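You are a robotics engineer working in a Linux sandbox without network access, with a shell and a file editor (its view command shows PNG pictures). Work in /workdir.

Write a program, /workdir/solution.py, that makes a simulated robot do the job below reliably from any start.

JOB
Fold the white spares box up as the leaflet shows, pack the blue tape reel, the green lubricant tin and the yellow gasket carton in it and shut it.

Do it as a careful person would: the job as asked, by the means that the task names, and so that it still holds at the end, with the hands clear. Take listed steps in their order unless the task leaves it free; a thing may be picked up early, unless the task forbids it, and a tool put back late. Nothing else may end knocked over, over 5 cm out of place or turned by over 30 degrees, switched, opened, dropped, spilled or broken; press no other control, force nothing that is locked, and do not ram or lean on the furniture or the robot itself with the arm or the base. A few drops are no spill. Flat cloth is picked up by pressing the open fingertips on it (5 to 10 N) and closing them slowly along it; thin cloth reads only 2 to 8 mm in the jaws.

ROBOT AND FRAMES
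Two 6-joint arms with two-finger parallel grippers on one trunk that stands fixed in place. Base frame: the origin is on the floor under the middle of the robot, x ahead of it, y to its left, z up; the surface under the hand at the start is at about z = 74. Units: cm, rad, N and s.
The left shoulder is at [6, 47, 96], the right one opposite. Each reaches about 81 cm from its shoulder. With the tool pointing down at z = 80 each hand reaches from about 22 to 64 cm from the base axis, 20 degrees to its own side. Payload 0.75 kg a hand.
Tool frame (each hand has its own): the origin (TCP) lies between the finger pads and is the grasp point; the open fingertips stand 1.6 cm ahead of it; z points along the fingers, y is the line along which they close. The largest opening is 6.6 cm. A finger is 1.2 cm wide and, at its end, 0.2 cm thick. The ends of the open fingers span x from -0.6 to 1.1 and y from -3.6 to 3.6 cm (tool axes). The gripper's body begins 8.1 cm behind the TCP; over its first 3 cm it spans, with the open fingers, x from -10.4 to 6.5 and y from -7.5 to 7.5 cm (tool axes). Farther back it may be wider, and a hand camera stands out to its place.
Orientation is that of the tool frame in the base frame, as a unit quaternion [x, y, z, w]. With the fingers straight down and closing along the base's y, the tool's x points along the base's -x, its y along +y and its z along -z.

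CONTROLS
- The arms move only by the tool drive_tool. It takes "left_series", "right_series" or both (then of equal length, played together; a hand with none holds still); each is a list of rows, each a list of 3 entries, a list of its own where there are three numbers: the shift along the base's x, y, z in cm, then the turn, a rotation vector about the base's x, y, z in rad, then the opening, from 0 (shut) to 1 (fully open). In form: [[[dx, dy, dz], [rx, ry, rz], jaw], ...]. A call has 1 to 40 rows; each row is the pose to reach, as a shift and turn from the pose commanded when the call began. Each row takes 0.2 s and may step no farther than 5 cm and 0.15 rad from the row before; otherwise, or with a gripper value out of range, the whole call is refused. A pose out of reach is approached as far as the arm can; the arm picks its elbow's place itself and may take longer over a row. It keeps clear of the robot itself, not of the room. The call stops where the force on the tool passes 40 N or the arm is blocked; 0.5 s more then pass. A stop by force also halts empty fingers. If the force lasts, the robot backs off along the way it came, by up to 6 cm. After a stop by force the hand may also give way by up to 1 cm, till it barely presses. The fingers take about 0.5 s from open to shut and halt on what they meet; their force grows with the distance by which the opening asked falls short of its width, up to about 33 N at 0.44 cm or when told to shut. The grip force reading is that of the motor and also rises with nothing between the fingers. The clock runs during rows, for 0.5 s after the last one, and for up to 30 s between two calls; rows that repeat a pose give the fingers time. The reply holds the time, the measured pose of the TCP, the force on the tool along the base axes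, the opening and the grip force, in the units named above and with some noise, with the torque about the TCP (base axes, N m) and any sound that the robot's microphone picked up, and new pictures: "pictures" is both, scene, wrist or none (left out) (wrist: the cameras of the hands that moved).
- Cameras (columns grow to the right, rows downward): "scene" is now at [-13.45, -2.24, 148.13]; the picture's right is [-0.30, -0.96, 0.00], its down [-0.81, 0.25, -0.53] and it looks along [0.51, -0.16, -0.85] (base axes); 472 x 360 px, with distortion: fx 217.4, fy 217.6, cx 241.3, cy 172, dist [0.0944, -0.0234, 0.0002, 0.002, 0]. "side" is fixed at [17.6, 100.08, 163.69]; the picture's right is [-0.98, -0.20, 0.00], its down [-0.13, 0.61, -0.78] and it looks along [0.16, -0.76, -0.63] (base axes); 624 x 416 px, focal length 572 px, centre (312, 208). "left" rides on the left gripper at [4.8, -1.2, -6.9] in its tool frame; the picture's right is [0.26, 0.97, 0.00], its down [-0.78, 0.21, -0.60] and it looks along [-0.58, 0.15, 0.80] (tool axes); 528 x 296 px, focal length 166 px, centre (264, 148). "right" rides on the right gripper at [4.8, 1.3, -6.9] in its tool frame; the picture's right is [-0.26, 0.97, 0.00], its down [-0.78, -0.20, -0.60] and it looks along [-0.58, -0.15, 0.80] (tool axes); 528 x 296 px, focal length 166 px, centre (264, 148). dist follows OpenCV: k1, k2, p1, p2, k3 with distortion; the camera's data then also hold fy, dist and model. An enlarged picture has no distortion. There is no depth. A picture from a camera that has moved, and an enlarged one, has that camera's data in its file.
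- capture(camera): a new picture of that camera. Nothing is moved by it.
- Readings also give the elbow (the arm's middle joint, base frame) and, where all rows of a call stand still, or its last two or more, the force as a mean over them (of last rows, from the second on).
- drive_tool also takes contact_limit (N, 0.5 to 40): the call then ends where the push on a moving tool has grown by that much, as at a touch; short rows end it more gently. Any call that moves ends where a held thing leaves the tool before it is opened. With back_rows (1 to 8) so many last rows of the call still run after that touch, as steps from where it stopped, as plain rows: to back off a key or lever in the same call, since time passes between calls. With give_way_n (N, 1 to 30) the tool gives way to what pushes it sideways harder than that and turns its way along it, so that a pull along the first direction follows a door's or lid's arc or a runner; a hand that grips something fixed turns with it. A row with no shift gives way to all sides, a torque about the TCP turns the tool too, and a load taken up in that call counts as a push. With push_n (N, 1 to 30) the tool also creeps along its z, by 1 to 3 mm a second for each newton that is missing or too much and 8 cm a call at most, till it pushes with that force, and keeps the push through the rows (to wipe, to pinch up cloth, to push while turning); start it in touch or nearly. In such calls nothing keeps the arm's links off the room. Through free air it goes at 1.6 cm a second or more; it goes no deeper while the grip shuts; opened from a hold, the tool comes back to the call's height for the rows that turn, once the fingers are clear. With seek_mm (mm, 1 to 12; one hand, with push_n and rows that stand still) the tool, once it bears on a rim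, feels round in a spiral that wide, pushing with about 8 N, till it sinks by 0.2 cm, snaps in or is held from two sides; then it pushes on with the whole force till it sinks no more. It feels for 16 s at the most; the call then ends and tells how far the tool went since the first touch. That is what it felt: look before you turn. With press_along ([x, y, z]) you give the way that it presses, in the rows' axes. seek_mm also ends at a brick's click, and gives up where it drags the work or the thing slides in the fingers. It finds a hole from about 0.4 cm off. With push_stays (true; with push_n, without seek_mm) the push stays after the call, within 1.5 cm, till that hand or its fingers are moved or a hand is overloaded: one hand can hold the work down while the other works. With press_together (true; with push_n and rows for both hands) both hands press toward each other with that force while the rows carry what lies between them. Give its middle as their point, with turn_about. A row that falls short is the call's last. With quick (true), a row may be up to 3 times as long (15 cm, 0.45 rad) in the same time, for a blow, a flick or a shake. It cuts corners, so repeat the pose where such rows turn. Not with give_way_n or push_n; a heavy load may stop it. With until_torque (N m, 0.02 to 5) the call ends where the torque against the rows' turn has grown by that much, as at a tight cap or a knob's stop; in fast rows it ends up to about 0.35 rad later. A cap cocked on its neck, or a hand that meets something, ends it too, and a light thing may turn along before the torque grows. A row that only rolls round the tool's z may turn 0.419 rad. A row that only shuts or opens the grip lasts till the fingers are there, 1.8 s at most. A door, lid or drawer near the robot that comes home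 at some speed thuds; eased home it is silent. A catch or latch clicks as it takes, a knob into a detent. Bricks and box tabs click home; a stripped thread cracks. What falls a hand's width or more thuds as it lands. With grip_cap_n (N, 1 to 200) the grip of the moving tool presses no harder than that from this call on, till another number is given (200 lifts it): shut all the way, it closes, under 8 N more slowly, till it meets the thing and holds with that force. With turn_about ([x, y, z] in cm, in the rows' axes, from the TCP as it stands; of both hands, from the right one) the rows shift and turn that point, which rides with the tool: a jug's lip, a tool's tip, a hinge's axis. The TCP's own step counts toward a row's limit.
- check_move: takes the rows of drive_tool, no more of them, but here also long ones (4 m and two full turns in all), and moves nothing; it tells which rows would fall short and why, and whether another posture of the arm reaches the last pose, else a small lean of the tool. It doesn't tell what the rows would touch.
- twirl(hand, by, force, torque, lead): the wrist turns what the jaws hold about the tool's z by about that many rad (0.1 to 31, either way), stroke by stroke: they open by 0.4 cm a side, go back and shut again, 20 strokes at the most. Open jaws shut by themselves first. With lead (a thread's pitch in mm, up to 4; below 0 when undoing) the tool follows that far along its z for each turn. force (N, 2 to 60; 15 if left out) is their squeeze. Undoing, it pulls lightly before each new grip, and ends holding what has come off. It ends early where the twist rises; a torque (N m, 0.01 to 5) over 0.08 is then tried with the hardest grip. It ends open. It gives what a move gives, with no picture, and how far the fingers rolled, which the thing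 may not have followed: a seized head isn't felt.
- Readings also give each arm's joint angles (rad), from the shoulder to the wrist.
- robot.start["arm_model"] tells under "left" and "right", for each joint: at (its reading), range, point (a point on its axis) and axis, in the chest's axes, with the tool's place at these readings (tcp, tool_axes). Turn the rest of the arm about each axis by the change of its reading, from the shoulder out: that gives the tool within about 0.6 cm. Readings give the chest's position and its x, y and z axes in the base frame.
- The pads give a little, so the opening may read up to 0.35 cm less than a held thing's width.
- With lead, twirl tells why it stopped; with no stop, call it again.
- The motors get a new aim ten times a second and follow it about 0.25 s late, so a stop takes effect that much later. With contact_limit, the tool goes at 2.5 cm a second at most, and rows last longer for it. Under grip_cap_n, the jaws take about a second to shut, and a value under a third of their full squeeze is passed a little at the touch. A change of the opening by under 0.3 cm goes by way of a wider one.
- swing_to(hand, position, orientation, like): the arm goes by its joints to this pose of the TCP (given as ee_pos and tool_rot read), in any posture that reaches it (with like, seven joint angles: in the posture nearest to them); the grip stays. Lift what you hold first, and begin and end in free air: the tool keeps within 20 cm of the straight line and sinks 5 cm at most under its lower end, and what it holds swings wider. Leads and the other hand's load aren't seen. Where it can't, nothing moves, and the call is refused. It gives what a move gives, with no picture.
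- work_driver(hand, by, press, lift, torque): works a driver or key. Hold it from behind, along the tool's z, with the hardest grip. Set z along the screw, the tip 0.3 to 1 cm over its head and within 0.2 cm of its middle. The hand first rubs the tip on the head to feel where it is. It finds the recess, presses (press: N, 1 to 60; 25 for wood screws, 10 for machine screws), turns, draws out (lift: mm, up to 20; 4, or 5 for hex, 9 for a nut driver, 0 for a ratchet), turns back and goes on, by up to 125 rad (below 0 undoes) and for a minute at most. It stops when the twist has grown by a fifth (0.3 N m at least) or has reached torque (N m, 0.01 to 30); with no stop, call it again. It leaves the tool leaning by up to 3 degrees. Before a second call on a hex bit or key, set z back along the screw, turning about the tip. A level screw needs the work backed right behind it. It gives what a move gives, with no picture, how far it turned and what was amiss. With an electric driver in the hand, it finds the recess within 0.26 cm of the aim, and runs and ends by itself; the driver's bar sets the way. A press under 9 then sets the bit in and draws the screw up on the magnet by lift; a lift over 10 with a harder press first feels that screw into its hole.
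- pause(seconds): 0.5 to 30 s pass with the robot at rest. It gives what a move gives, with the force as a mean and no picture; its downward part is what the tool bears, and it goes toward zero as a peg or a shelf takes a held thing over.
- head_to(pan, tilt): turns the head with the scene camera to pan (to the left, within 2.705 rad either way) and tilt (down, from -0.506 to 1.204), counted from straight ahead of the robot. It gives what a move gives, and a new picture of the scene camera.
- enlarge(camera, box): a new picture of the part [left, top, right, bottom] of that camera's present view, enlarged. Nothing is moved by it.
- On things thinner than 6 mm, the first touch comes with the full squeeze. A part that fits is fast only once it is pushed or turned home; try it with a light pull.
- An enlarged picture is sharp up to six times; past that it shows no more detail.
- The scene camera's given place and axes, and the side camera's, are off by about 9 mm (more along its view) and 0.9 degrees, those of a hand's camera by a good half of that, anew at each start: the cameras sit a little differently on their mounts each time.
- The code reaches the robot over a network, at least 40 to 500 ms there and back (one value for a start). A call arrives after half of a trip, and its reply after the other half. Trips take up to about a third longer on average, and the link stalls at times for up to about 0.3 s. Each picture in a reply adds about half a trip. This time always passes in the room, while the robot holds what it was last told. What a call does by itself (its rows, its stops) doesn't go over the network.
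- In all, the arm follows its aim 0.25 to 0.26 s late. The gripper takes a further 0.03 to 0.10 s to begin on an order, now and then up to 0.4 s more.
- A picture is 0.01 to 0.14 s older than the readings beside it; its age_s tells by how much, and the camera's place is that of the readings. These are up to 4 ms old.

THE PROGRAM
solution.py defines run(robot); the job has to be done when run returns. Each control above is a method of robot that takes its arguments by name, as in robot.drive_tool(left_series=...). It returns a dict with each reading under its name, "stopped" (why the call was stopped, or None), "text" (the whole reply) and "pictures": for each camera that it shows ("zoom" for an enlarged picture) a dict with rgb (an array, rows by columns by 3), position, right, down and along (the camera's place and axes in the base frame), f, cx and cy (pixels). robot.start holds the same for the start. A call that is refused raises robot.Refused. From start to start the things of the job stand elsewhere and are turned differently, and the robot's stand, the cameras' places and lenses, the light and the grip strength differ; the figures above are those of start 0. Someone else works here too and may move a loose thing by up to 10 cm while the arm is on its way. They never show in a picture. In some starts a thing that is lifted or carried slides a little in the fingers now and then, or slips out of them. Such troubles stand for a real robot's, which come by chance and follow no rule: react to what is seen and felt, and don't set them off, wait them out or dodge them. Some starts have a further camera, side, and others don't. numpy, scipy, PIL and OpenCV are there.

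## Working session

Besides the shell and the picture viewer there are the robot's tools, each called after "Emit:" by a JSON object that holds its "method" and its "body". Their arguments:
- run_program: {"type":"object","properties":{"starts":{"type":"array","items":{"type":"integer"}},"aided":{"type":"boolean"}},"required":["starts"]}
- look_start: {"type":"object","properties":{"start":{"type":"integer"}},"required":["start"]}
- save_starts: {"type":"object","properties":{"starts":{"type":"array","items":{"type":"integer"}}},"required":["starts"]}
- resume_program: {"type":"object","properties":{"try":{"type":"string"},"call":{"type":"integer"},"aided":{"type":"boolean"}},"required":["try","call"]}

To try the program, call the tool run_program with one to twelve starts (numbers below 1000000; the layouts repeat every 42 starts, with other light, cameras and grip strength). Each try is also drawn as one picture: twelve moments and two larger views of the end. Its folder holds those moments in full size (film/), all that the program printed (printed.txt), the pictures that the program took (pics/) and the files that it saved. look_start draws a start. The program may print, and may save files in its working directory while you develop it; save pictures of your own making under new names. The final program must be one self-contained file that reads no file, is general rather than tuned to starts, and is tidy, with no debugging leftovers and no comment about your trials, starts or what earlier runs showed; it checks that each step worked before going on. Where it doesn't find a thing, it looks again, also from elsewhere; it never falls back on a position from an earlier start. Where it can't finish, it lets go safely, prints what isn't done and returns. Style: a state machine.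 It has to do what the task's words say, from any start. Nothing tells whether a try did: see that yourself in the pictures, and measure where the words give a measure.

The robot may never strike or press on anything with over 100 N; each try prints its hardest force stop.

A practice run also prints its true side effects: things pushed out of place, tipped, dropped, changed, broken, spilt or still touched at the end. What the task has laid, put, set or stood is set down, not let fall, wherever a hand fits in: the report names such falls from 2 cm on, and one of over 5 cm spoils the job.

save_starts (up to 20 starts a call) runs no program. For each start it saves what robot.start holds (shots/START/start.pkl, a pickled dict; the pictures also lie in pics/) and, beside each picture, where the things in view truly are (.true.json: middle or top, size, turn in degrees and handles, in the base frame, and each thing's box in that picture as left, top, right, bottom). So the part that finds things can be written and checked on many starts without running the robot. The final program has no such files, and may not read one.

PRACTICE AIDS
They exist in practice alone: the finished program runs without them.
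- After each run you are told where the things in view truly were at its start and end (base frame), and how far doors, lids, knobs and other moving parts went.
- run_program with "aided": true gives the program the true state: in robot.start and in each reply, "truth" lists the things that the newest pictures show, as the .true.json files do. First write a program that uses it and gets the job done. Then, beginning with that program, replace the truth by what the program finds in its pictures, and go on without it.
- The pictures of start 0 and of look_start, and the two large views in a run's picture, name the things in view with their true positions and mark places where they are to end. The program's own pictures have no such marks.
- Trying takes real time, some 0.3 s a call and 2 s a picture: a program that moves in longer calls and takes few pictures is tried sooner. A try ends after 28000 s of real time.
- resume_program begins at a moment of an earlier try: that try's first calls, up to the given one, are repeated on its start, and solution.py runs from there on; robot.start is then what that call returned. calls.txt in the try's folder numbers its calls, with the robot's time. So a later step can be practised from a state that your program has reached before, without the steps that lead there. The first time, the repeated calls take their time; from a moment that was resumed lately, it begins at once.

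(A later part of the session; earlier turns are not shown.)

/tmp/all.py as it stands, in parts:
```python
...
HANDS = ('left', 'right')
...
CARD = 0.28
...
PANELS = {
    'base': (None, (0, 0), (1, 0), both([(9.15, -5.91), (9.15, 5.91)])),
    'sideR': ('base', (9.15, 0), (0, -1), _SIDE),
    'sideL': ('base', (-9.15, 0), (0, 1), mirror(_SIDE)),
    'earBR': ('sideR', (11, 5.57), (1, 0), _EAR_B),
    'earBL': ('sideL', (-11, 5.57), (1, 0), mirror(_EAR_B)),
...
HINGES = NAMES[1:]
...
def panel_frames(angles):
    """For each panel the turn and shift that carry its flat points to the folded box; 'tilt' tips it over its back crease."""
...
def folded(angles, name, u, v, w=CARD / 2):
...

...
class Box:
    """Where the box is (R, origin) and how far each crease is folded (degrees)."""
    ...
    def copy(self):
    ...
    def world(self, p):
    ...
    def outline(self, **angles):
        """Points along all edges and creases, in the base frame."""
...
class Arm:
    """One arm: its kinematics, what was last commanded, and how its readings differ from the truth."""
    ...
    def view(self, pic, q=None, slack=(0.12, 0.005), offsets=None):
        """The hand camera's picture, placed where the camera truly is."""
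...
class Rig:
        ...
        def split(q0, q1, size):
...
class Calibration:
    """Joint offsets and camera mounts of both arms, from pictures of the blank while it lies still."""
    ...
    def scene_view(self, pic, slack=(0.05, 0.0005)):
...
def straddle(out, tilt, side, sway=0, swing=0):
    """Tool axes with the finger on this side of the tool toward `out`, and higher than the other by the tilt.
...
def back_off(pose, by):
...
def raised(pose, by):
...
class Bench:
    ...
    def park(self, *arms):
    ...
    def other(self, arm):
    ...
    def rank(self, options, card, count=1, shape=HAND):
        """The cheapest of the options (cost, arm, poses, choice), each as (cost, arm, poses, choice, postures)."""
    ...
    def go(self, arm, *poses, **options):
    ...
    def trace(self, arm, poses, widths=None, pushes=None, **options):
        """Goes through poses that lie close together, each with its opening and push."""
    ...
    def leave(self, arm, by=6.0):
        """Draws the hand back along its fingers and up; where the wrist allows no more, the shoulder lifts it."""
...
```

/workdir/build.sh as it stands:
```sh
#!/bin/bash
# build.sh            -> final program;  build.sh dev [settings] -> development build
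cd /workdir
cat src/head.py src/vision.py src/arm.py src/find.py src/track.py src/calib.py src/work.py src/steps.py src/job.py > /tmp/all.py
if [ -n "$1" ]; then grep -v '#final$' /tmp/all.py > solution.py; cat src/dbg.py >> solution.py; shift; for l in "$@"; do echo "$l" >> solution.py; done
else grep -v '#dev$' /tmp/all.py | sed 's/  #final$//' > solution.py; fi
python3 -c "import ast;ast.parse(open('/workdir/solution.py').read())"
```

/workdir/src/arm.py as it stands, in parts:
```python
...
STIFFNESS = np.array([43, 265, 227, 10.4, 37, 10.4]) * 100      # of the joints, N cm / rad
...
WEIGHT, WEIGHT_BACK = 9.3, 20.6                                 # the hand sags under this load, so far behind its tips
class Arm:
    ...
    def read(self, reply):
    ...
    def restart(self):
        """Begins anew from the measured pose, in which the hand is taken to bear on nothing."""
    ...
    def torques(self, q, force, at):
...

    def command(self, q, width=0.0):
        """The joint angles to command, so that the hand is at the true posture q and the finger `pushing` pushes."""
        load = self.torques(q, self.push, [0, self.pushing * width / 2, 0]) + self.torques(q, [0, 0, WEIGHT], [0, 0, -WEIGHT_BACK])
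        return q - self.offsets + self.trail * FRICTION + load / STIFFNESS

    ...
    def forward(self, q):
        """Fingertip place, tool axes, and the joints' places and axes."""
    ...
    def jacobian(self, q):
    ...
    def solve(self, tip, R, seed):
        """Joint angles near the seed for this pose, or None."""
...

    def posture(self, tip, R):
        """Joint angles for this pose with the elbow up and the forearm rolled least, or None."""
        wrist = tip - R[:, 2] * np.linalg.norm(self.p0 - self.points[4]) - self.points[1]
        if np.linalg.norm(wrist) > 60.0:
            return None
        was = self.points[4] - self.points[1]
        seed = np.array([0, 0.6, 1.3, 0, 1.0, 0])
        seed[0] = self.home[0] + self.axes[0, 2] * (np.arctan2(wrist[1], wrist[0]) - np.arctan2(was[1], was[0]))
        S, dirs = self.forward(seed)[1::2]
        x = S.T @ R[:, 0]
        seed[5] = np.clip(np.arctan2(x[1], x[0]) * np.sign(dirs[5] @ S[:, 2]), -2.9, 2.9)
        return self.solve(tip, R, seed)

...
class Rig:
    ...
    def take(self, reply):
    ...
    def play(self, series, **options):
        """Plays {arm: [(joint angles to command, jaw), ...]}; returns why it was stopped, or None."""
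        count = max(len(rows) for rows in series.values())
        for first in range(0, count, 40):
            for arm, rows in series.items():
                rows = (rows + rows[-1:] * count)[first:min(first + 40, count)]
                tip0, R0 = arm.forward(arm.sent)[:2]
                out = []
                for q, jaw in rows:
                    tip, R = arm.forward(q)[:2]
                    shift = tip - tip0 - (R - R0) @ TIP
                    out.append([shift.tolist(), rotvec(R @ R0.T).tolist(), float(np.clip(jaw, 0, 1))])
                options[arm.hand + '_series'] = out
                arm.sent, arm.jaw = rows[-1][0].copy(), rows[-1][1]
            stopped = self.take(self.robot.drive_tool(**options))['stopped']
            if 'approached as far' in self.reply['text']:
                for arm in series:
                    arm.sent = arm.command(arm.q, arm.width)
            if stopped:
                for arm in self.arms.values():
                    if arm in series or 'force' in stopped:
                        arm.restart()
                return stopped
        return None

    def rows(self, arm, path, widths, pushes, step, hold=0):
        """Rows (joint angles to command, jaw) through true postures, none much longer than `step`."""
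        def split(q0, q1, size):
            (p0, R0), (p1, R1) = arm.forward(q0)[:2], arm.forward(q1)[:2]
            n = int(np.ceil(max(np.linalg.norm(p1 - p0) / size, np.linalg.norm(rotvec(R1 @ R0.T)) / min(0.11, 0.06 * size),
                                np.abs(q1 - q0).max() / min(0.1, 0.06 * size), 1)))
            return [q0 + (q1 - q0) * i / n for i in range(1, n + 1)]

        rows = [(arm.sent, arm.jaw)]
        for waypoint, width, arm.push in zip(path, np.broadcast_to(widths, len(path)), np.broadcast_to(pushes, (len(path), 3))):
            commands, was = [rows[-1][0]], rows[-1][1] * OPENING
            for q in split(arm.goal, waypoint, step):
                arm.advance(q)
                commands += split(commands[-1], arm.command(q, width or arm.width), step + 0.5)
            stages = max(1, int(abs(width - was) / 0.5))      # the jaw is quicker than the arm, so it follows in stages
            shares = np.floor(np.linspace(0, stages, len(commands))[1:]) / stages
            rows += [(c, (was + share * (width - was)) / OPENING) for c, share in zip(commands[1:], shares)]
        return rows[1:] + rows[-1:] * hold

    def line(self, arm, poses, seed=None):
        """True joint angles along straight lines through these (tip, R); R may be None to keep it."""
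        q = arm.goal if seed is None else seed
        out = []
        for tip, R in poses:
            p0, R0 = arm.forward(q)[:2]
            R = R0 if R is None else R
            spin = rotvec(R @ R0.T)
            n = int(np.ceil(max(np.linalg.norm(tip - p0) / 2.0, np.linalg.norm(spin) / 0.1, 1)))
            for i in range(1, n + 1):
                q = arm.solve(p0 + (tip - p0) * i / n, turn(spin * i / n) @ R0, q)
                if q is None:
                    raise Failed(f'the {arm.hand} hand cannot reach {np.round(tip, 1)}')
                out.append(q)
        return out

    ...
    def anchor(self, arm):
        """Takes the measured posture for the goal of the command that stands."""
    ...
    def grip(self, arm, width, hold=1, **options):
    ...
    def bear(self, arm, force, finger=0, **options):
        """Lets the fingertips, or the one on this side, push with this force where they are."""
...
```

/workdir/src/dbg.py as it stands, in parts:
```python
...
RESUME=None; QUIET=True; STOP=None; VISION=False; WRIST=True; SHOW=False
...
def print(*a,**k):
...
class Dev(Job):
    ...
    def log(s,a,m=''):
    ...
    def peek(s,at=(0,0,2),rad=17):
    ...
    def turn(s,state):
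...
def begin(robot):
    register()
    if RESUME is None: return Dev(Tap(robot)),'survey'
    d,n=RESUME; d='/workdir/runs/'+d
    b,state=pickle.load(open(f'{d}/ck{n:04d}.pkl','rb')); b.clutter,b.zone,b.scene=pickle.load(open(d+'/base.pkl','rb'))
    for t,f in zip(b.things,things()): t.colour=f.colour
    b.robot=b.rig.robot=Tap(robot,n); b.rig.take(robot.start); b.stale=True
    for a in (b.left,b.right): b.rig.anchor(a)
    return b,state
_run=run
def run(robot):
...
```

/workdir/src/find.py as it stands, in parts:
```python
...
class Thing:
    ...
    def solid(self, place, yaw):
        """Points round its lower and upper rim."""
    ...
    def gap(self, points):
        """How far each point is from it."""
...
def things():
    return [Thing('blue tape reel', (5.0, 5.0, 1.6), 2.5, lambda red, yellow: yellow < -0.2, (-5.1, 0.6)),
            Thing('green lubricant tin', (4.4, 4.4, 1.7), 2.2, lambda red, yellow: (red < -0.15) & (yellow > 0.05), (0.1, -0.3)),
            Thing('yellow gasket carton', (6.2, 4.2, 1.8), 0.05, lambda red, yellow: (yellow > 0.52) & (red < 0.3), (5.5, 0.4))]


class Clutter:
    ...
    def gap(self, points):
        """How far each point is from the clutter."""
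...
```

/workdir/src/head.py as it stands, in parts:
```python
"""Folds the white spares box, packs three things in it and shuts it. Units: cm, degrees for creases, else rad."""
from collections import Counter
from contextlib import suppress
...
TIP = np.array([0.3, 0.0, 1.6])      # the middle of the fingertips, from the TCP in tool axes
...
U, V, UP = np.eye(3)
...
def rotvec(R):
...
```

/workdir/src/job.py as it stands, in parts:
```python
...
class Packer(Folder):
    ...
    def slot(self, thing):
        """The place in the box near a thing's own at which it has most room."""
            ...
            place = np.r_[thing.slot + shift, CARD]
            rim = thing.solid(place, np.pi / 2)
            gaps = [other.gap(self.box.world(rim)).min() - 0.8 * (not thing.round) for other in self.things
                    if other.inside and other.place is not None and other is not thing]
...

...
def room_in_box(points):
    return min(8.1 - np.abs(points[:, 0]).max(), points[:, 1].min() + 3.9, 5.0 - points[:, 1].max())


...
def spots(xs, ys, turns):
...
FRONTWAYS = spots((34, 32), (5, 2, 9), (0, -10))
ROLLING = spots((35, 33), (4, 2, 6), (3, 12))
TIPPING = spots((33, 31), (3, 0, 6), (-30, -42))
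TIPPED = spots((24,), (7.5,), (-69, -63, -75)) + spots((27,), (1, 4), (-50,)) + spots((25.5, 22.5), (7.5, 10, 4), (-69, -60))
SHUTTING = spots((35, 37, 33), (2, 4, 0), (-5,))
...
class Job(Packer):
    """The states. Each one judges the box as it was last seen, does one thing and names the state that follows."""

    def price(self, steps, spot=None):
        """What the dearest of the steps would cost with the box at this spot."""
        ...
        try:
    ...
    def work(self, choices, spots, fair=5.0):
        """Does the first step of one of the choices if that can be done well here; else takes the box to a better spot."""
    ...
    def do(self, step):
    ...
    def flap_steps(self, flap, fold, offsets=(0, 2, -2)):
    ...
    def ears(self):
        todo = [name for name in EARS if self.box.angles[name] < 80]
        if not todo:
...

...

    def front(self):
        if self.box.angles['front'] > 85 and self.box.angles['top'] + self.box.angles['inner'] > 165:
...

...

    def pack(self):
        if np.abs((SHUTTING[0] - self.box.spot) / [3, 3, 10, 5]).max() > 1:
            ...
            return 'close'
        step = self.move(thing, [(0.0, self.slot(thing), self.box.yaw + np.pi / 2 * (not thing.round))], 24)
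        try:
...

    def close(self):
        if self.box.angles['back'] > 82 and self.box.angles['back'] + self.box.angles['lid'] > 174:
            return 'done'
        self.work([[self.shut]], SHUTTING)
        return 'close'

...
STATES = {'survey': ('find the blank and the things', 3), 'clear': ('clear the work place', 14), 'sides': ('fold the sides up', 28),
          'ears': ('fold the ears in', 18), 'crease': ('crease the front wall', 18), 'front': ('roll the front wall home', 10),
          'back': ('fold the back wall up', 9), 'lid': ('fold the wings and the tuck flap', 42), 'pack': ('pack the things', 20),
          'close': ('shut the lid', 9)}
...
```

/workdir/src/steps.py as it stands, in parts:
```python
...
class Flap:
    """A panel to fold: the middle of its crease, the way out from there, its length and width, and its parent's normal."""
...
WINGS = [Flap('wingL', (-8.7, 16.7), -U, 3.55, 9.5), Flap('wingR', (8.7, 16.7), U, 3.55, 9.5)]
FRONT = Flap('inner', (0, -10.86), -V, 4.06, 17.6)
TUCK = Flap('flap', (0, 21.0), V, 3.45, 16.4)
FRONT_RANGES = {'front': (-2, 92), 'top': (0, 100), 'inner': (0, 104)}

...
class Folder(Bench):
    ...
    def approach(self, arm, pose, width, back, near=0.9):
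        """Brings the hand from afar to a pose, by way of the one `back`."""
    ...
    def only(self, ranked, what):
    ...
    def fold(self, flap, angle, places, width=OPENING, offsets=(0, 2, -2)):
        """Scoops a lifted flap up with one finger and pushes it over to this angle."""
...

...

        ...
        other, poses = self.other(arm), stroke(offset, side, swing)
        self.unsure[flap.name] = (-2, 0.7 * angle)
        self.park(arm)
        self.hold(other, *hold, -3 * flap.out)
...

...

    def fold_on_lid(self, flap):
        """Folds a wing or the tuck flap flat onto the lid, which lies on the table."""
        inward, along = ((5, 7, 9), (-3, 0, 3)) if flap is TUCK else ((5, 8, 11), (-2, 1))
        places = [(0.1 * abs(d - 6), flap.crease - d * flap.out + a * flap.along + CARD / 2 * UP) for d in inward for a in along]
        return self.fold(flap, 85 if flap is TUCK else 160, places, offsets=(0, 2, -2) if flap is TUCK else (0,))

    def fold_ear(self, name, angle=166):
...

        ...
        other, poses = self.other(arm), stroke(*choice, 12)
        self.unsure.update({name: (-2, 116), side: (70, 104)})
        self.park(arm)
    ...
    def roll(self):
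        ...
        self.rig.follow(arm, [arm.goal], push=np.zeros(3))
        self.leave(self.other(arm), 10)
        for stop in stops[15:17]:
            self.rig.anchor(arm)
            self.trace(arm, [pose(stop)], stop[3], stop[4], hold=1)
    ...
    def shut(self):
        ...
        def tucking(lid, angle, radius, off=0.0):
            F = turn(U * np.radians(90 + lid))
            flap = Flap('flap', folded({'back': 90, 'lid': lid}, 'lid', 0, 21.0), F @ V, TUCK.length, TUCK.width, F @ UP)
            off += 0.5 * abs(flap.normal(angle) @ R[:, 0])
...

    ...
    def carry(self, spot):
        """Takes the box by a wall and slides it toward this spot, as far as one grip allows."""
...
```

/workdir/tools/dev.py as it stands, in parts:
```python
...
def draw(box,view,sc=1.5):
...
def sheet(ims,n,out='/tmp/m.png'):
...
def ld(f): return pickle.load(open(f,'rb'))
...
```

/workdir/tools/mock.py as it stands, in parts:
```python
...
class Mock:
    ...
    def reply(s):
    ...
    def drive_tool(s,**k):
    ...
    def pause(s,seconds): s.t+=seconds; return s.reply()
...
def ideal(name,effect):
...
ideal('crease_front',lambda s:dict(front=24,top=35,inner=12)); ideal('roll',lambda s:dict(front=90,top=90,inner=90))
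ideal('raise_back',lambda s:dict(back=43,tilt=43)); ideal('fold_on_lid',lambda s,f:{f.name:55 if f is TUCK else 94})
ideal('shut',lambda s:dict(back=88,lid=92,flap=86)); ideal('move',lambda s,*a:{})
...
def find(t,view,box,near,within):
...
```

```bash
cd /workdir; cp -r src /tmp/src_082; python3 - <<'E'
import re
def sub(f,a,b,n=1):
    s=open(f).read(); assert s.count(a)>=1,(f,a); open(f,'w').write(s.replace(a,b) if n==0 else s.replace(a,b,n))
sub('src/head.py','from collections import Counter','import re\nfrom collections import Counter')
A='src/arm.py'
sub(A,'''    def posture(self, tip, R):''','''    def strain(self, tip, R, seed):
        """Joint angles for a place at the edge of the reach, with the tool leaning a little from R, or None."""
        q = np.array(seed, float)
        low, high = self.limits.T.copy()
        low[2] = max(low[2], min(0.3, q[2]))
        for _ in range(60):
            p, S = self.forward(q)[:2]
            error, J = np.r_[tip - p, 2 * rotvec(R @ S.T)], self.jacobian(q) * np.repeat([1, 2], 3)[:, None]
            way = J.T @ error
            J[:, ((q <= low) & (way < 0)) | ((q >= high) & (way > 0))] = 0
            q = np.clip(q + np.linalg.solve(J.T @ J + 4 * np.eye(6), J.T @ error), low, high)
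        return q if np.linalg.norm(error[:3]) < 0.2 and np.linalg.norm(error[3:]) < 0.5 else None

    def posture(self, tip, R):''')
s=open(A).read()
i=s.index("        count = max(len(rows) for rows in series.values())"); j=s.index("    def rows(self, arm, path")
s=s[:i]+'''        count = max(len(rows) for rows in series.values())
        series = {arm: (rows + rows[-1:] * count)[:count] for arm, rows in series.items()}
        for _ in range(count // 40 + 6):
            for arm, rows in series.items():
                tip0, R0 = arm.forward(arm.sent)[:2]
                out = []
                for q, jaw in rows[:40]:
                    tip, R = arm.forward(q)[:2]
                    shift = tip - tip0 - (R - R0) @ TIP
                    out.append([shift.tolist(), rotvec(R @ R0.T).tolist(), float(np.clip(jaw, 0, 1))])
                options[arm.hand + '_series'] = out
                arm.sent, arm.jaw = q.copy(), jaw
            stopped = self.take(self.robot.drive_tool(**options))['stopped']
            slipped = re.search(r'row (\\d+).*left the tool', stopped or '')
            if stopped and not slipped:
                break
            for arm, rows in series.items():
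                series[arm] = rows[max(int(slipped[1]), 1) - 1 if slipped else 40:]
                if slipped or 'approached as far' in self.reply['text']:
                    arm.sent = arm.q - arm.offsets + arm.torques(arm.q, [0, 0, WEIGHT], [0, 0, -WEIGHT_BACK]) / STIFFNESS
                    series[arm][:0] = [(q, jaw) for first, jaw in series[arm][:1] for q in np.linspace(arm.sent, first, 5)[1:-1]]
            if not any(series.values()):
                return None
        for arm in self.arms.values():
            if arm in series or 'force' in stopped:
                arm.restart()
        return stopped

'''+s[j:]
s=s.replace('''                if slipped or 'approached as far' in self.reply['text']:
                    arm.sent = arm.q - arm.offsets + arm.torques(arm.q, [0, 0, WEIGHT], [0, 0, -WEIGHT_BACK]) / STIFFNESS
''','''                if slipped or 'approached as far' in self.reply['text']:
                    arm.sent = arm.command(arm.q, arm.width, pushing=not slipped)
''')
s=s.replace('''    def command(self, q, width=0.0):''','''    def command(self, q, width=0.0, pushing=True):''')
s=s.replace("load = self.torques(q, self.push, [0,","load = self.torques(q, self.push * pushing, [0,")
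s=s.replace('''                q = arm.solve(p0 + (tip - p0) * i / n, turn(spin * i / n) @ R0, q)
                if q is None:
''','''                goal = (p0 + (tip - p0) * i / n, turn(spin * i / n) @ R0, q)
                q = arm.solve(*goal)
                q = arm.strain(*goal) if q is None else q
                if q is None:
''')
open(A,'w').write(s)

S='src/steps.py'
sub(S,'''        self.unsure[flap.name] = (-2, 0.7 * angle)
''','''        self.unsure.update({flap.name: (-2, 0.7 * angle), **{name: (-56, 8) for name in HINGES if PANELS[name][0] == flap.name}})
''')
sub(S,'''    def fold_on_lid(self, flap):
        """Folds a wing or the tuck flap flat onto the lid, which lies on the table."""
        inward, along = ((5, 7, 9), (-3, 0, 3)) if flap is TUCK else ((5, 8, 11), (-2, 1))
        places = [(0.1 * abs(d - 6), flap.crease - d * flap.out + a * flap.along + CARD / 2 * UP) for d in inward for a in along]
        return self.fold(flap, 85 if flap is TUCK else 160, places, offsets=(0, 2, -2) if flap is TUCK else (0,))
''','''    def fold_wing(self, flap):
        """Folds a wing flat onto the lid, which lies on the table."""
        places = [(0.1 * abs(d - 6), flap.crease - d * flap.out + a * flap.along + CARD / 2 * UP) for d in (5, 8, 11) for a in (-2, 1)]
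        return self.fold(flap, 160, places, offsets=(0,))

    def fold_tuck(self, angle=88):
        """Grips the tuck flap, with the lid in the air, and twists it round its crease; the lid is lowered meanwhile."""
        def grasp(back, flap, finger, sway):
            F, t = panel_frames({'back': back, 'lid': self.box.angles['lid'], 'flap': flap})['flap']
            z = F @ [np.sin(sway), -np.cos(sway), 0]
            return F @ [0, 22.1, CARD / 2] + t, np.c_[np.cross(finger * F[:, 2], z), finger * F[:, 2], z]

        def stroke(lowered, finger, sway, count):
            stops = np.linspace([back, start], [back - lowered, angle], count + 1)
            return [back_off(grasp(back, start, finger, sway), 5)] + [grasp(*stop, finger, sway) for stop in stops] + [grasp(back, 0.6 * angle, finger, sway)]

        back, start = self.box.angles['back'], self.box.angles['flap']
        options = [(4 * sway ** 2 + abs(lowered - 10) / 10, arm, stroke(lowered, finger, sway, 3), (lowered, finger, sway))
                   for arm, lowered, finger, sway in product((self.left, self.right), (0, 10, 20), (1, -1), (0, 0.25, -0.25))]
        cost, arm, _, choice, _ = self.only(self.rank(options, self.box.outline()), 'fold the tuck flap')
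        yield cost
        print('   tuck', arm.hand, round(cost, 1), choice)  #dev
        poses = stroke(*choice, 12)
        self.unsure.update({'flap': (-2, 84), 'back': (back - 12, back + 12), 'lid': (-8, 20)})
        self.park(self.other(arm))
        self.approach(arm, poses[1], 4.5, poses[0], near=3)
        self.rig.grip(arm, 0, grip_cap_n=200)
        for part in (poses[2:6], poses[6:10], poses[10:-1]):
            self.rig.anchor(arm)
            self.trace(arm, part)
            self.log(arm); self.peek((0, 10, 6))  #dev
        self.rig.take(self.robot.pause(seconds=4))
        self.rig.anchor(arm)
        self.go(arm, poses[-1], step=1.5)
        self.rig.grip(arm, 3.0)
        self.leave(arm)

    def press(self, place, force, what):
        """Presses down on a place near the front wall with the shut fingertips."""
        options = [((slant / 20) ** 2 + 0.2 * abs(offset), arm, [raised(pose, 5), pose], None)
                   for arm, offset, slant, side in product((self.left, self.right), (0, 3, -3), (0, 12, -12, 24, -24), (1, -1))
                   for pose in [(place + offset * U, straddle(U, slant, side))]]
        cost, arm, poses, _, _ = self.only(self.rank(options, self.box.outline()), what)
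        yield cost
        self.park(self.other(arm))
        self.approach(arm, poses[1], 0, poses[0])
        for share in (0.4, 0.7, 1.0):
            self.rig.anchor(arm)
            self.bear(arm, -share * force * UP, hold=2)
            self.log(arm); self.peek(place, 12)  #dev
        self.leave(arm)

    def seat(self):
        """Presses the top of the rolled front wall down, so that its tabs go into their slots."""
        return self.press(np.array([0, -5.5, 4.8]), 24, 'press the front wall home')
''')
sub(S,"self.unsure.update({name: (-2, 116), side: (70, 104)})","self.unsure.update({name: (-56, 116), side: (66, 104)})")
sub(S,"TUCK = Flap('flap', (0, 21.0), V, 3.45, 16.4)\n","")
sub(S,"F @ V, TUCK.length, TUCK.width, F @ UP)","F @ V, 3.45, 16.4, F @ UP)")
sub(S,'''        self.leave(self.other(arm), 10)
''','''        self.leave(self.other(arm), 10)
        self.park(self.other(arm))
''')
J='src/job.py'
sub(J,"rim = thing.solid(place, np.pi / 2)","rim = thing.solid(place, 0)")
sub(J,"other.gap(self.box.world(rim)).min() - 0.8 * (not thing.round) for other","other.gap(self.box.world(rim)).min() for other")
sub(J,"self.box.yaw + np.pi / 2 * (not thing.round))], 24)","self.box.yaw)], 24)")
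sub(J,"points[:, 1].min() + 3.9, 5.0 - points[:, 1].max())","points[:, 1].min() + 4.1, 5.6 - points[:, 1].max())")
sub(J,"spots((35, 33), (4, 2, 6), (3, 12))","spots((35, 33), (2, 4, 0), (3, 12))")
sub(J,"self.box.angles[name] < 80]","self.box.angles[name] < 68]")
s=open(J).read()
i=s.index("    def front(self):"); j=s.index("    def pack(self):")
s=s[:i]+'''    def rolled(self):
        return self.box.angles['front'] > 78 and self.box.angles['top'] + self.box.angles['inner'] > 150

    def front(self):
        if not self.rolled():
            self.seatings = 0
            self.work([[self.roll]], ROLLING, 13)
        elif not self.rig.clicks and self.seatings < 2:
            self.seatings += 1
            self.unsure.update(FRONT_RANGES)
            self.do(self.seat())
        else:
            return 'back'
        return 'front'

    def back(self):
        if not self.rolled():
            return 'front'
        if self.box.angles['back'] > 35:
            return 'wings'
        self.unsure.update({} if self.rig.clicks else FRONT_RANGES)
        self.work([[self.raise_back]], TIPPING)
        return 'back'

    def wings(self):
        todo = [flap for flap in WINGS if self.box.angles[flap.name] < 86]
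        if not todo:
            return 'tuck'
        self.work([self.flap_steps(todo[0], self.fold_wing, (0,))], [spot + [0, 0, 0, self.box.angles['back']] for spot in TIPPED], 9)
        return 'wings'

    def tuck(self):
        if self.box.angles['tilt'] > 5:
            self.do(self.carry(SHUTTING[0]))
        elif self.box.angles['flap'] < 42:
            self.work([[self.fold_tuck]], SHUTTING)
        else:
            return 'pack'
        return 'tuck'

'''+s[j:]
s=s.replace("""'lid': ('fold the wings and the tuck flap', 42), 'pack'""","""'wings': ('fold the wings in', 32),
          'tuck': ('fold the tuck flap in', 8), 'pack'""").replace("'front': ('roll the front wall home', 10)","'front': ('roll the front wall home', 18)")
s=s.replace('''    """The states. Each one judges the box as it was last seen, does one thing and names the state that follows."""
''','''    """The states. Each one judges the box as it was last seen, does one thing and names the state that follows."""
    seatings = 0
''')
s=s.replace('''        if self.box.angles['back'] > 82 and self.box.angles['back'] + self.box.angles['lid'] > 174:
            return 'done'
        self.work([[self.shut]], SHUTTING)
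''','''        over = self.box.angles['back'] + self.box.angles['lid']
        if self.box.angles['back'] > 82 and over > 175:
            return 'done'
        if over > 150:
            self.unsure.update({'back': (76, 94), 'lid': (60, 100)})
            self.do(self.press(folded(self.box.angles, 'lid', 0, 19, -0.1), 14, 'press the lid down'))
        else:
            self.work([[self.shut]], SHUTTING)
''')
open(J,'w').write(s)
F='src/find.py'
sub(F,"(-5.1, 0.6))","(-5.0, -0.9))"); sub(F,"(0.1, -0.3))","(-1.0, 2.8))"); sub(F,"(5.5, 0.4))","(4.4, -1.2))")
sub('src/dbg.py',"    return b,state\n","    for t,f in zip(b.things,things()): t.slot=f.slot\n    return b,{'lid':'wings'}.get(state,state) if len(RESUME)==2 else RESUME[2]\n")
sub('src/dbg.py',"d,n=RESUME;","d,n=RESUME[:2];")
M='tools/mock.py'
sub(M,"ideal('fold_on_lid',lambda s,f:{f.name:55 if f is TUCK else 94})","ideal('fold_wing',lambda s,f:{f.name:94}); ideal('fold_tuck',lambda s:dict(flap=55)); ideal('seat',lambda s:{})")
E
grep -n TUCK src/*.py; ./build.sh dev; time python3 tools/mock.py 082_start9; grep -v "^ [lr] \|price\|^\[" /tmp/mock/log.txt | cut -c1-170 | tail -48
```

```text
done real 72 clear5 sides6 ears6 crease4 front5 back3 wings6 tuck3 pack5 close2
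9 sim time 1284
== crease call 216 t 569 real 35 spot [ 37.   5. -90.   0.]
    carry the box left 2.5 [9.11 2.5  2.19] [ 0.02  0.3  -0.96] (array([34.,  9., -0.,  0.]), 0, 0.5)
== crease call 224 t 597 real 42 spot [34.  9.  0.  0.]
   lift inner left 1.5 [-2.   -8.96  0.28] -1 0
== crease call 236 t 626 real 44 spot [34.  9.  0.  0.]
   pair crease the front wall right [3.5 2.3 0.9 2.7] [ 5.5 -1.   0. ] hold [-1.2  -6.38  1.2 ] [ 0.   -0.59 -0.81] 2.8
== front call 256 t 669 real 46 spot [34.  9.  0.  0.]
    carry the box left 0.1 [9.11 2.5  2.19] [ 0.02  0.   -1.  ] (array([35.,  4.,  3.,  0.]), 0, 0.5)
== front call 264 t 686 real 49 spot [35.  4.  3.  0.]
   pair roll the front wall right [11.   3.5  7.3  3. ] [-3 -1  0] hold [0.   3.4  0.43] [-0.15 -0.65 -0.74] 1.0
== front call 299 t 762 real 51 spot [35.  4.  3.  0.]
== front call 307 t 780 real 52 spot [35.  4.  3.  0.]
== front call 315 t 798 real 52 spot [35.  4.  3.  0.]
== back call 315 t 798 real 52 spot [35.  4.  3.  0.]
    carry the box right 0.1 [ 0.   -5.58  2.  ] [ 0.  0. -1.] (array([ 33.,   3., -30.,   0.]), 0, 0.5)
== back call 323 t 819 real 54 spot [ 33.   3. -30.   0.]
    tip the box left 1.7 [ 0.   -5.58  2.  ] [ 0.  0. -1.] (array([ 33.,   3., -30.,  50.]), 0.0)
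== back call 344 t 864 real 56 spot [ 33.   3. -30.  43.]
== wings call 344 t 864 real 56 spot [ 33.   3. -30.  43.]
    carry the box left 0.7 [ 0.   -5.58  2.  ] [ 0.  0. -1.] (array([ 24. ,   7.5, -69. ,  43. ]), 0, 0.5)
== wings call 352 t 881 real 60 spot [ 24.    7.5 -69.   43. ]
   lift wingL left 0.2 [-6.8  16.7   0.28] 1 0
== wings call 364 t 910 real 61 spot [ 24.    7.5 -69.   43. ]
   pair fold the wingL left [3.5 1.4 2.1 4.3] [0 1 0] hold [ 2.3  15.7   0.43] [-0.47  0.25 -0.85] 5.0
== wings call 386 t 966 real 62 spot [ 24.    7.5 -69.   43. ]
   lift wingR left 1.3 [ 6.8  16.7   0.28] -1 0
== wings call 398 t 996 real 63 spot [ 24.    7.5 -69.   43. ]
   pair fold the wingR right [2.6 1.4 1.  3. ] [  0  -1 -15] hold [-2.3  17.7   0.43] [ 0.35 -0.12 -0.93] 5.0
== wings call 420 t 1046 real 65 spot [ 24.    7.5 -69.   43. ]
== tuck call 420 t 1046 real 65 spot [ 24.    7.5 -69.   43. ]
    carry the box left 14.3 [ 0.   -5.58  2.  ] [ 0.  0. -1.] (array([ 32.25,   3.38, -21.  ,   0.  ]), 0, 0.5)
== tuck call 428 t 1067 real 66 spot [ 32.2   3.4 -21.    0. ]
   tuck left 1.2 (10, -1, 0)
== tuck call 440 t 1097 real 67 spot [ 32.2   3.4 -21.    0. ]
== pack call 440 t 1097 real 67 spot [ 32.2   3.4 -21.    0. ]
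    carry the box right 0.0 [ 0.   -5.58  2.  ] [ 0.  0. -1.] (array([35.,  2., -5.,  0.]), 0, 0.5)
== pack call 448 t 1118 real 69 spot [35.  2. -5.  0.]
   move blue tape reel right 0.5 [ 51.5 -37.   74.1] -> [29.94  1.54 74.38] spin 0.35 [ 0.  0. -1.]
== pack call 462 t 1150 real 69 spot [35.  2. -5.  0.]
   move green lubricant tin right 3.7 [ 29.  -35.5  74.1] -> [34.25  4.87 74.38] spin -2.09 [-0.09  0.19 -0.98]
== pack call 477 t 1188 real 70 spot [35.  2. -5.  0.]
   move yellow gasket carton right 2.7 [ 57.5 -14.5  74.1] -> [39.28  0.42 74.38] spin -1.34 [ 0.13  0.39 -0.91]
== pack call 491 t 1221 real 71 spot [35.  2. -5.  0.]
== close call 491 t 1221 real 71 spot [35.  2. -5.  0.]
   pair shut the lid left [1.4 0.7 0.7 6.2] [0 1 0] hold [ 0.  -5.2  4.9] [ 0.    0.59 -0.81] 0
   travel via 1 0.6 0.3
== close call 526 t 1284 real 72 spot [35.  2. -5.  0.]
The box is folded, packed and shut.
real	1m13.040s
user	1m12.229s
sys	0m0.196s
```

```bash
cd /workdir; cat > tools/data.py <<'E'
exec(open('/workdir/tools/dev.py').read())
import re
def loadpic(f):
    p=json.load(open(f[:-4]+'.json')); p=p.get('camera',p) if isinstance(p.get('camera'),dict) else p
    p['rgb']=cv2.imread(f)[...,::-1].copy(); return p
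def unpack(t): return t and Box(t[0],t[1],t[2])
def looks(run):
    d='/workdir/runs/'+run
    return [(d,f) for f in sorted(glob.glob(d+'/look*.pkl'))]
E
python3 - <<'E'
exec(open('/workdir/tools/data.py').read())
d='/workdir/runs/082_start23'
print(open(d+'/pics/1364_zoom.json').read()); print(open(d+'/pics/1365_left.json').read())
L=ld(d+'/look1293.pkl'); print({k:v for k,v in L.items() if k!='T'})
E
grep -n "enlarge\|capture" runs/082_start23/calls.txt | tail -8 | cut -c1-200; tail -3 runs/082_start23/calls.txt | cut -c1-200; ls runs/082_start23/pics/*.png | wc -l
```

```text
{"position": [-12.92, 1.97, 148.61], "right": [0.2453, -0.9694, 0.0], "down": [-0.7875, -0.1993, -0.5832], "along": [0.5654, 0.1431, -0.8123], "f": 710.6, "cx": 197.2, "cy": 146.8, "age_s": 0.032}
{"position": [27.05, 45.74, 109.06], "right": [0.6717, 0.7387, 0.0567], "down": [0.5917, -0.5809, 0.5589], "along": [0.4458, -0.3419, -0.8273], "f": 165.5, "cx": 264.0, "cy": 148.0, "age_s": 0.047}
{'n': 1293, 'before': (array([35.76,  2.38, 74.01]), np.float64(-0.03997868712329005), {'sideR': 88.6, 'sideL': 90.2, 'earBR': 88.6, 'earBL': 87.9, 'earFR': 89.5, 'earFL': 89.6, 'front': 89.4, 'top': 78.8, 'inner': 100.1, 'back': 42.9, 'lid': -0.2, 'wingR': 99.7, 'wingL': 95.5, 'flap': 54.6, 'tilt': 0}), 'unsure': {'back': (30, 92), 'lid': (-2, 94), 'flap': (50, 92)}, 'true': (array([35.75,  2.73, 74.01]), np.float64(-0.03997868712329004), {'sideR': 88.7, 'sideL': 90.2, 'earBR': 89.2, 'earBL': 89.3, 'earFR': 89.5, 'earFL': 89.5, 'front': 89.4, 'top': 80.1, 'inner': 98.8, 'back': 85.9, 'lid': 82.9, 'wingR': 98.6, 'wingL': 95.7, 'flap': 91.8, 'tilt': 0}), 'got': (array([35.76,  2.38, 74.01]), np.float64(-0.03997868712329005), {'sideR': 88.6, 'sideL': 90.2, 'earBR': 88.6, 'earBL': 87.9, 'earFR': 89.5, 'earFL':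 89.6, 'front': 89.4, 'top': 78.8, 'inner': 100.1, 'back': 42.9, 'lid': -0.2, 'wingR': 99.7, 'wingL': 95.5, 'flap': 54.6, 'tilt': 0}), 'listed': ['back', 'lid', 'earBR', 'earBL', 'top', 'flap', 'wingR', 'front', 'wingL', 'inner', 'sideR', 'earFR', 'earFL'], 'scene': array([-0.2 ,  0.22,  1.28,  0.  ,  0.  , -0.02]), 'arms': [(array([ 0.22, -0.34,  2.06, -0.03,  1.41, -0.76]), array([-0.  ,  0.  , -0.  ,  0.05, -0.03,  0.01]), array([-0.34, -0.05,  0.38, -0.  ,  0.  , -0.  ])), (array([ 0.25, -0.33,  1.97, -0.01,  1.49, -0.79]), array([-0.01,  0.  ,  0.  , -0.02,  0.03,  0.  ]), array([-0.32, -0.4 , -0.02,  0.  ,  0.  ,  0.  ]))]}
1229:1229 2659.7 s enlarge
1231:1231 2663.8 s capture
1249:1249 2693.8 s capture
1251:1251 2698.7 s enlarge
1291:1291 2752.0 s enlarge
1294:1294 2760.2 s enlarge
1295:1295 2760.3 s capture
1296:1296 2760.5 s capture
1294 2760.2 s enlarge
1295 2760.3 s capture
1296 2760.5 s capture
220
```

```bash
cd /workdir; cat >> tools/data.py <<'E'
def dataset(run):
    d='/workdir/runs/'+run
    calls=[int(l.split()[0]) for l in open(d+'/calls.txt') if 'enlarge' in l]
    zooms=sorted(int(os.path.basename(f).split('_')[0]) for f in glob.glob(d+'/pics/*_zoom.png'))
    calls=calls[-len(zooms):]; idx=dict(zip(calls,zooms)); out=[]
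    for f in sorted(glob.glob(d+'/look*.pkl')):
        L=ld(f); i=idx[L['n']+1]; L['zoom']=f'{d}/pics/{i:03d}_zoom.png'; L['run']=run
        L['wrist']=[p for p in (f'{d}/pics/{i+1:03d}_left.png',f'{d}/pics/{i+2:03d}_right.png') if os.path.exists(p)]
        out.append(L)
    return out
def sview(L,slack=(0.05,0.0005),f=None):
    c=Calibration(None,None,None); c.scene=L['scene']; return c.scene_view(loadpic(f or L['zoom']),slack)
_arms={}
def wviews(L):
    n=int(L['run'].split('start')[1])%42
    if n not in _arms: st=ld(f'/workdir/shots/{n}/start.pkl'); _arms[n]=[Arm(st,h) for h in HANDS]
    out=[]
    for a,(q,o,m),f in zip(_arms[n],L['arms'],L['wrist']):
        a.offsets,a.mount=o,m; out.append(a.view(loadpic(f),q))
    return out
E
python3 - <<'E'
exec(open('/workdir/tools/data.py').read())
D=dataset('082_start23')
for i,L in enumerate(D):
    b,t=unpack(L['before']),unpack(L['true'])
    print(i,L['n'],(t.spot-b.spot).round(1),{k:(round(b.angles[k]),round(t.angles[k])) for k in HINGES if k in L['unsure'] or abs(b.angles[k]-t.angles[k])>4})
ims=[]
for i in (5,7,15,19,39,41):
    L=D[i]; t=unpack(L['true']); ims.append(draw(t,sview(L),1.0)); ims+= [draw(t,v,1.0) for v in wviews(L)] or [ims[-1]*0]*2
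sheet(ims,3)
E
```

```text
0 43 [0.  0.  1.1 0. ] {}
1 68 [0. 0. 0. 0.] {}
2 88 [0. 0. 0. 0.] {}
3 113 [0. 0. 0. 0.] {}
4 136 [0. 0. 0. 0.] {}
5 151 [ 0.4  0.1 -1.3  0. ] {}
6 168 [ 0.3 -0.6 -0.   0. ] {'sideL': (0, 15)}
7 198 [ 0.1 -0.3 -2.6  0. ] {'sideL': (15, 92), 'earBL': (0, -39), 'earFL': (0, -39)}
8 214 [ 0.2 -0.3  1.   0. ] {}
9 229 [ 0.1  0.1 -0.6  0. ] {'sideR': (1, 0)}
10 247 [ 0.2 -0.4  0.6  0. ] {'sideR': (0, 0)}
11 262 [-1.1  3.8 -1.8  0. ] {'sideR': (0, 0)}
12 279 [ 0.3 -1.1  1.3  0. ] {'sideR': (0, 0)}
13 296 [0.1 0.  0.6 0. ] {'sideR': (0, 0)}
14 313 [-0.2  1.  -1.1  0. ] {'sideR': (0, 0)}
15 332 [-0.3  1.4 -1.3  0. ] {'sideR': (0, 4)}
16 350 [-0.2  0.9 -1.1  0. ] {'sideR': (4, 12)}
17 365 [ 0.2 -0.2  0.7  0. ] {}
18 398 [-0.1  0.2  0.   0. ] {'sideR': (12, 94), 'earBR': (1, -42), 'earFR': (0, -42)}
19 409 [ 0.2 -0.2  1.1  0. ] {}
20 435 [-0.1 -0.6  0.   0. ] {'sideL': (91, 90), 'earFL': (-38, 87)}
21 448 [ 0.1 -0.2  1.2  0. ] {}
22 473 [-0.2  0.4  1.7  0. ] {'sideR': (94, 87), 'sideL': (90, 84), 'earBR': (-42, -37), 'earFR': (-42, 93)}
23 498 [-0.3  0.2  0.6  0. ] {'sideR': (87, 79), 'earBR': (-37, 74)}
24 523 [-0.4  0.3  0.6  0. ] {'sideR': (79, 76), 'earBR': (74, 80)}
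25 550 [-0.1  0.3  0.6  0. ] {'sideR': (76, 76), 'earBR': (80, 83)}
26 577 [-0.1 -0.4  0.   0. ] {'sideL': (83, 80), 'earBR': (83, 76), 'earBL': (-37, 83)}
27 602 [-0.2  0.4  0.   0. ] {'sideR': (76, 76), 'earBR': (76, 75)}
28 629 [-0.2  0.2  0.   0. ] {'sideR': (76, 76), 'earBR': (75, 88)}
29 644 [ 0.1 -0.4  1.6  0. ] {}
30 655 [ 0.2 -0.1  1.1  0. ] {}
31 667 [ 0.2 -0.2  1.3  0. ] {}
32 684 [ 0.  -0.2 -0.6  0. ] {'earBR': (88, 75), 'inner': (0, 1)}
33 700 [ 0.2  1.4 -1.7  0. ] {'inner': (1, 7)}
34 719 [ 0.   1.9 -1.1  0. ] {'inner': (7, 11)}
35 747 [-0.2  0.2  0.   0. ] {'front': (0, 20), 'top': (0, 23), 'inner': (11, 14)}
36 760 [0.2 0.  1.  0. ] {}
37 801 [-0.4 -0.4  1.1  0. ] {'sideR': (77, 90), 'sideL': (80, 90), 'front': (20, 51), 'top': (23, 56), 'inner': (14, 52)}
38 817 [ 0.3 -0.1  1.6  0. ] {}
39 827 [ 0.2 -0.2  1.3  0. ] {}
40 864 [-0.8  2.3  0.6  0. ] {'front': (51, 89), 'top': (56, 79), 'inner': (52, 100)}
41 877 [-0.2  0.   1.1  0. ] {}
42 900 [-0.3  0.1 -0.8 -7.7] {'earBR': (76, 89), 'earBL': (83, 89), 'back': (50, 42)}
43 913 [-0.   0.   0.3  0. ] {}
44 927 [ 0.8  0.1  0.2 -2.7] {'flap': (0, 0)}
45 943 [ 0.3  0.1  0.  -0.6] {'flap': (0, 1)}
46 959 [ 0.  -0.   0.5 -0.3] {'flap': (1, 1)}
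47 977 [-0.7 -1.5  4.4  2.5] {'flap': (1, 0)}
48 992 [ 0.5  0.2  0.  -1.6] {'flap': (0, 1)}
49 1011 [-0.2 -1.5  4.1  3.1] {'flap': (1, 10)}
50 1035 [-0.  -0.2  0.   0.1] {'flap': (10, 55)}
51 1050 [0.  0.1 0.2 0. ] {}
52 1062 [ 0.3 -1.  -2.4 -4.6] {'back': (43, 38), 'wingL': (0, 0)}
53 1081 [ 0.2 -0.1  1.3 -0.8] {'wingL': (0, 8)}
54 1111 [-0.3 -0.3  0.  -0.1] {'wingL': (8, 96)}
55 1127 [ 0.3 -0.5  0.   0.8] {'wingR': (1, 6)}
56 1147 [-1.   1.1 -0.5  4.2] {'back': (38, 42), 'wingR': (6, 16)}
57 1176 [ 0.1 -0.1  0.5  0.6] {'wingR': (16, 100)}
58 1190 [-0.4 -0.1  0.3  0. ] {}
59 1209 [0. 0. 0. 0.] {}
60 1228 [-0.1 -0.4  0.   0. ] {}
61 1250 [ 1.4 -0.3  2.3  0. ] {}
62 1293 [-0.   0.4  0.   0. ] {'back': (43, 86), 'lid': (0, 83), 'flap': (55, 92)}
```

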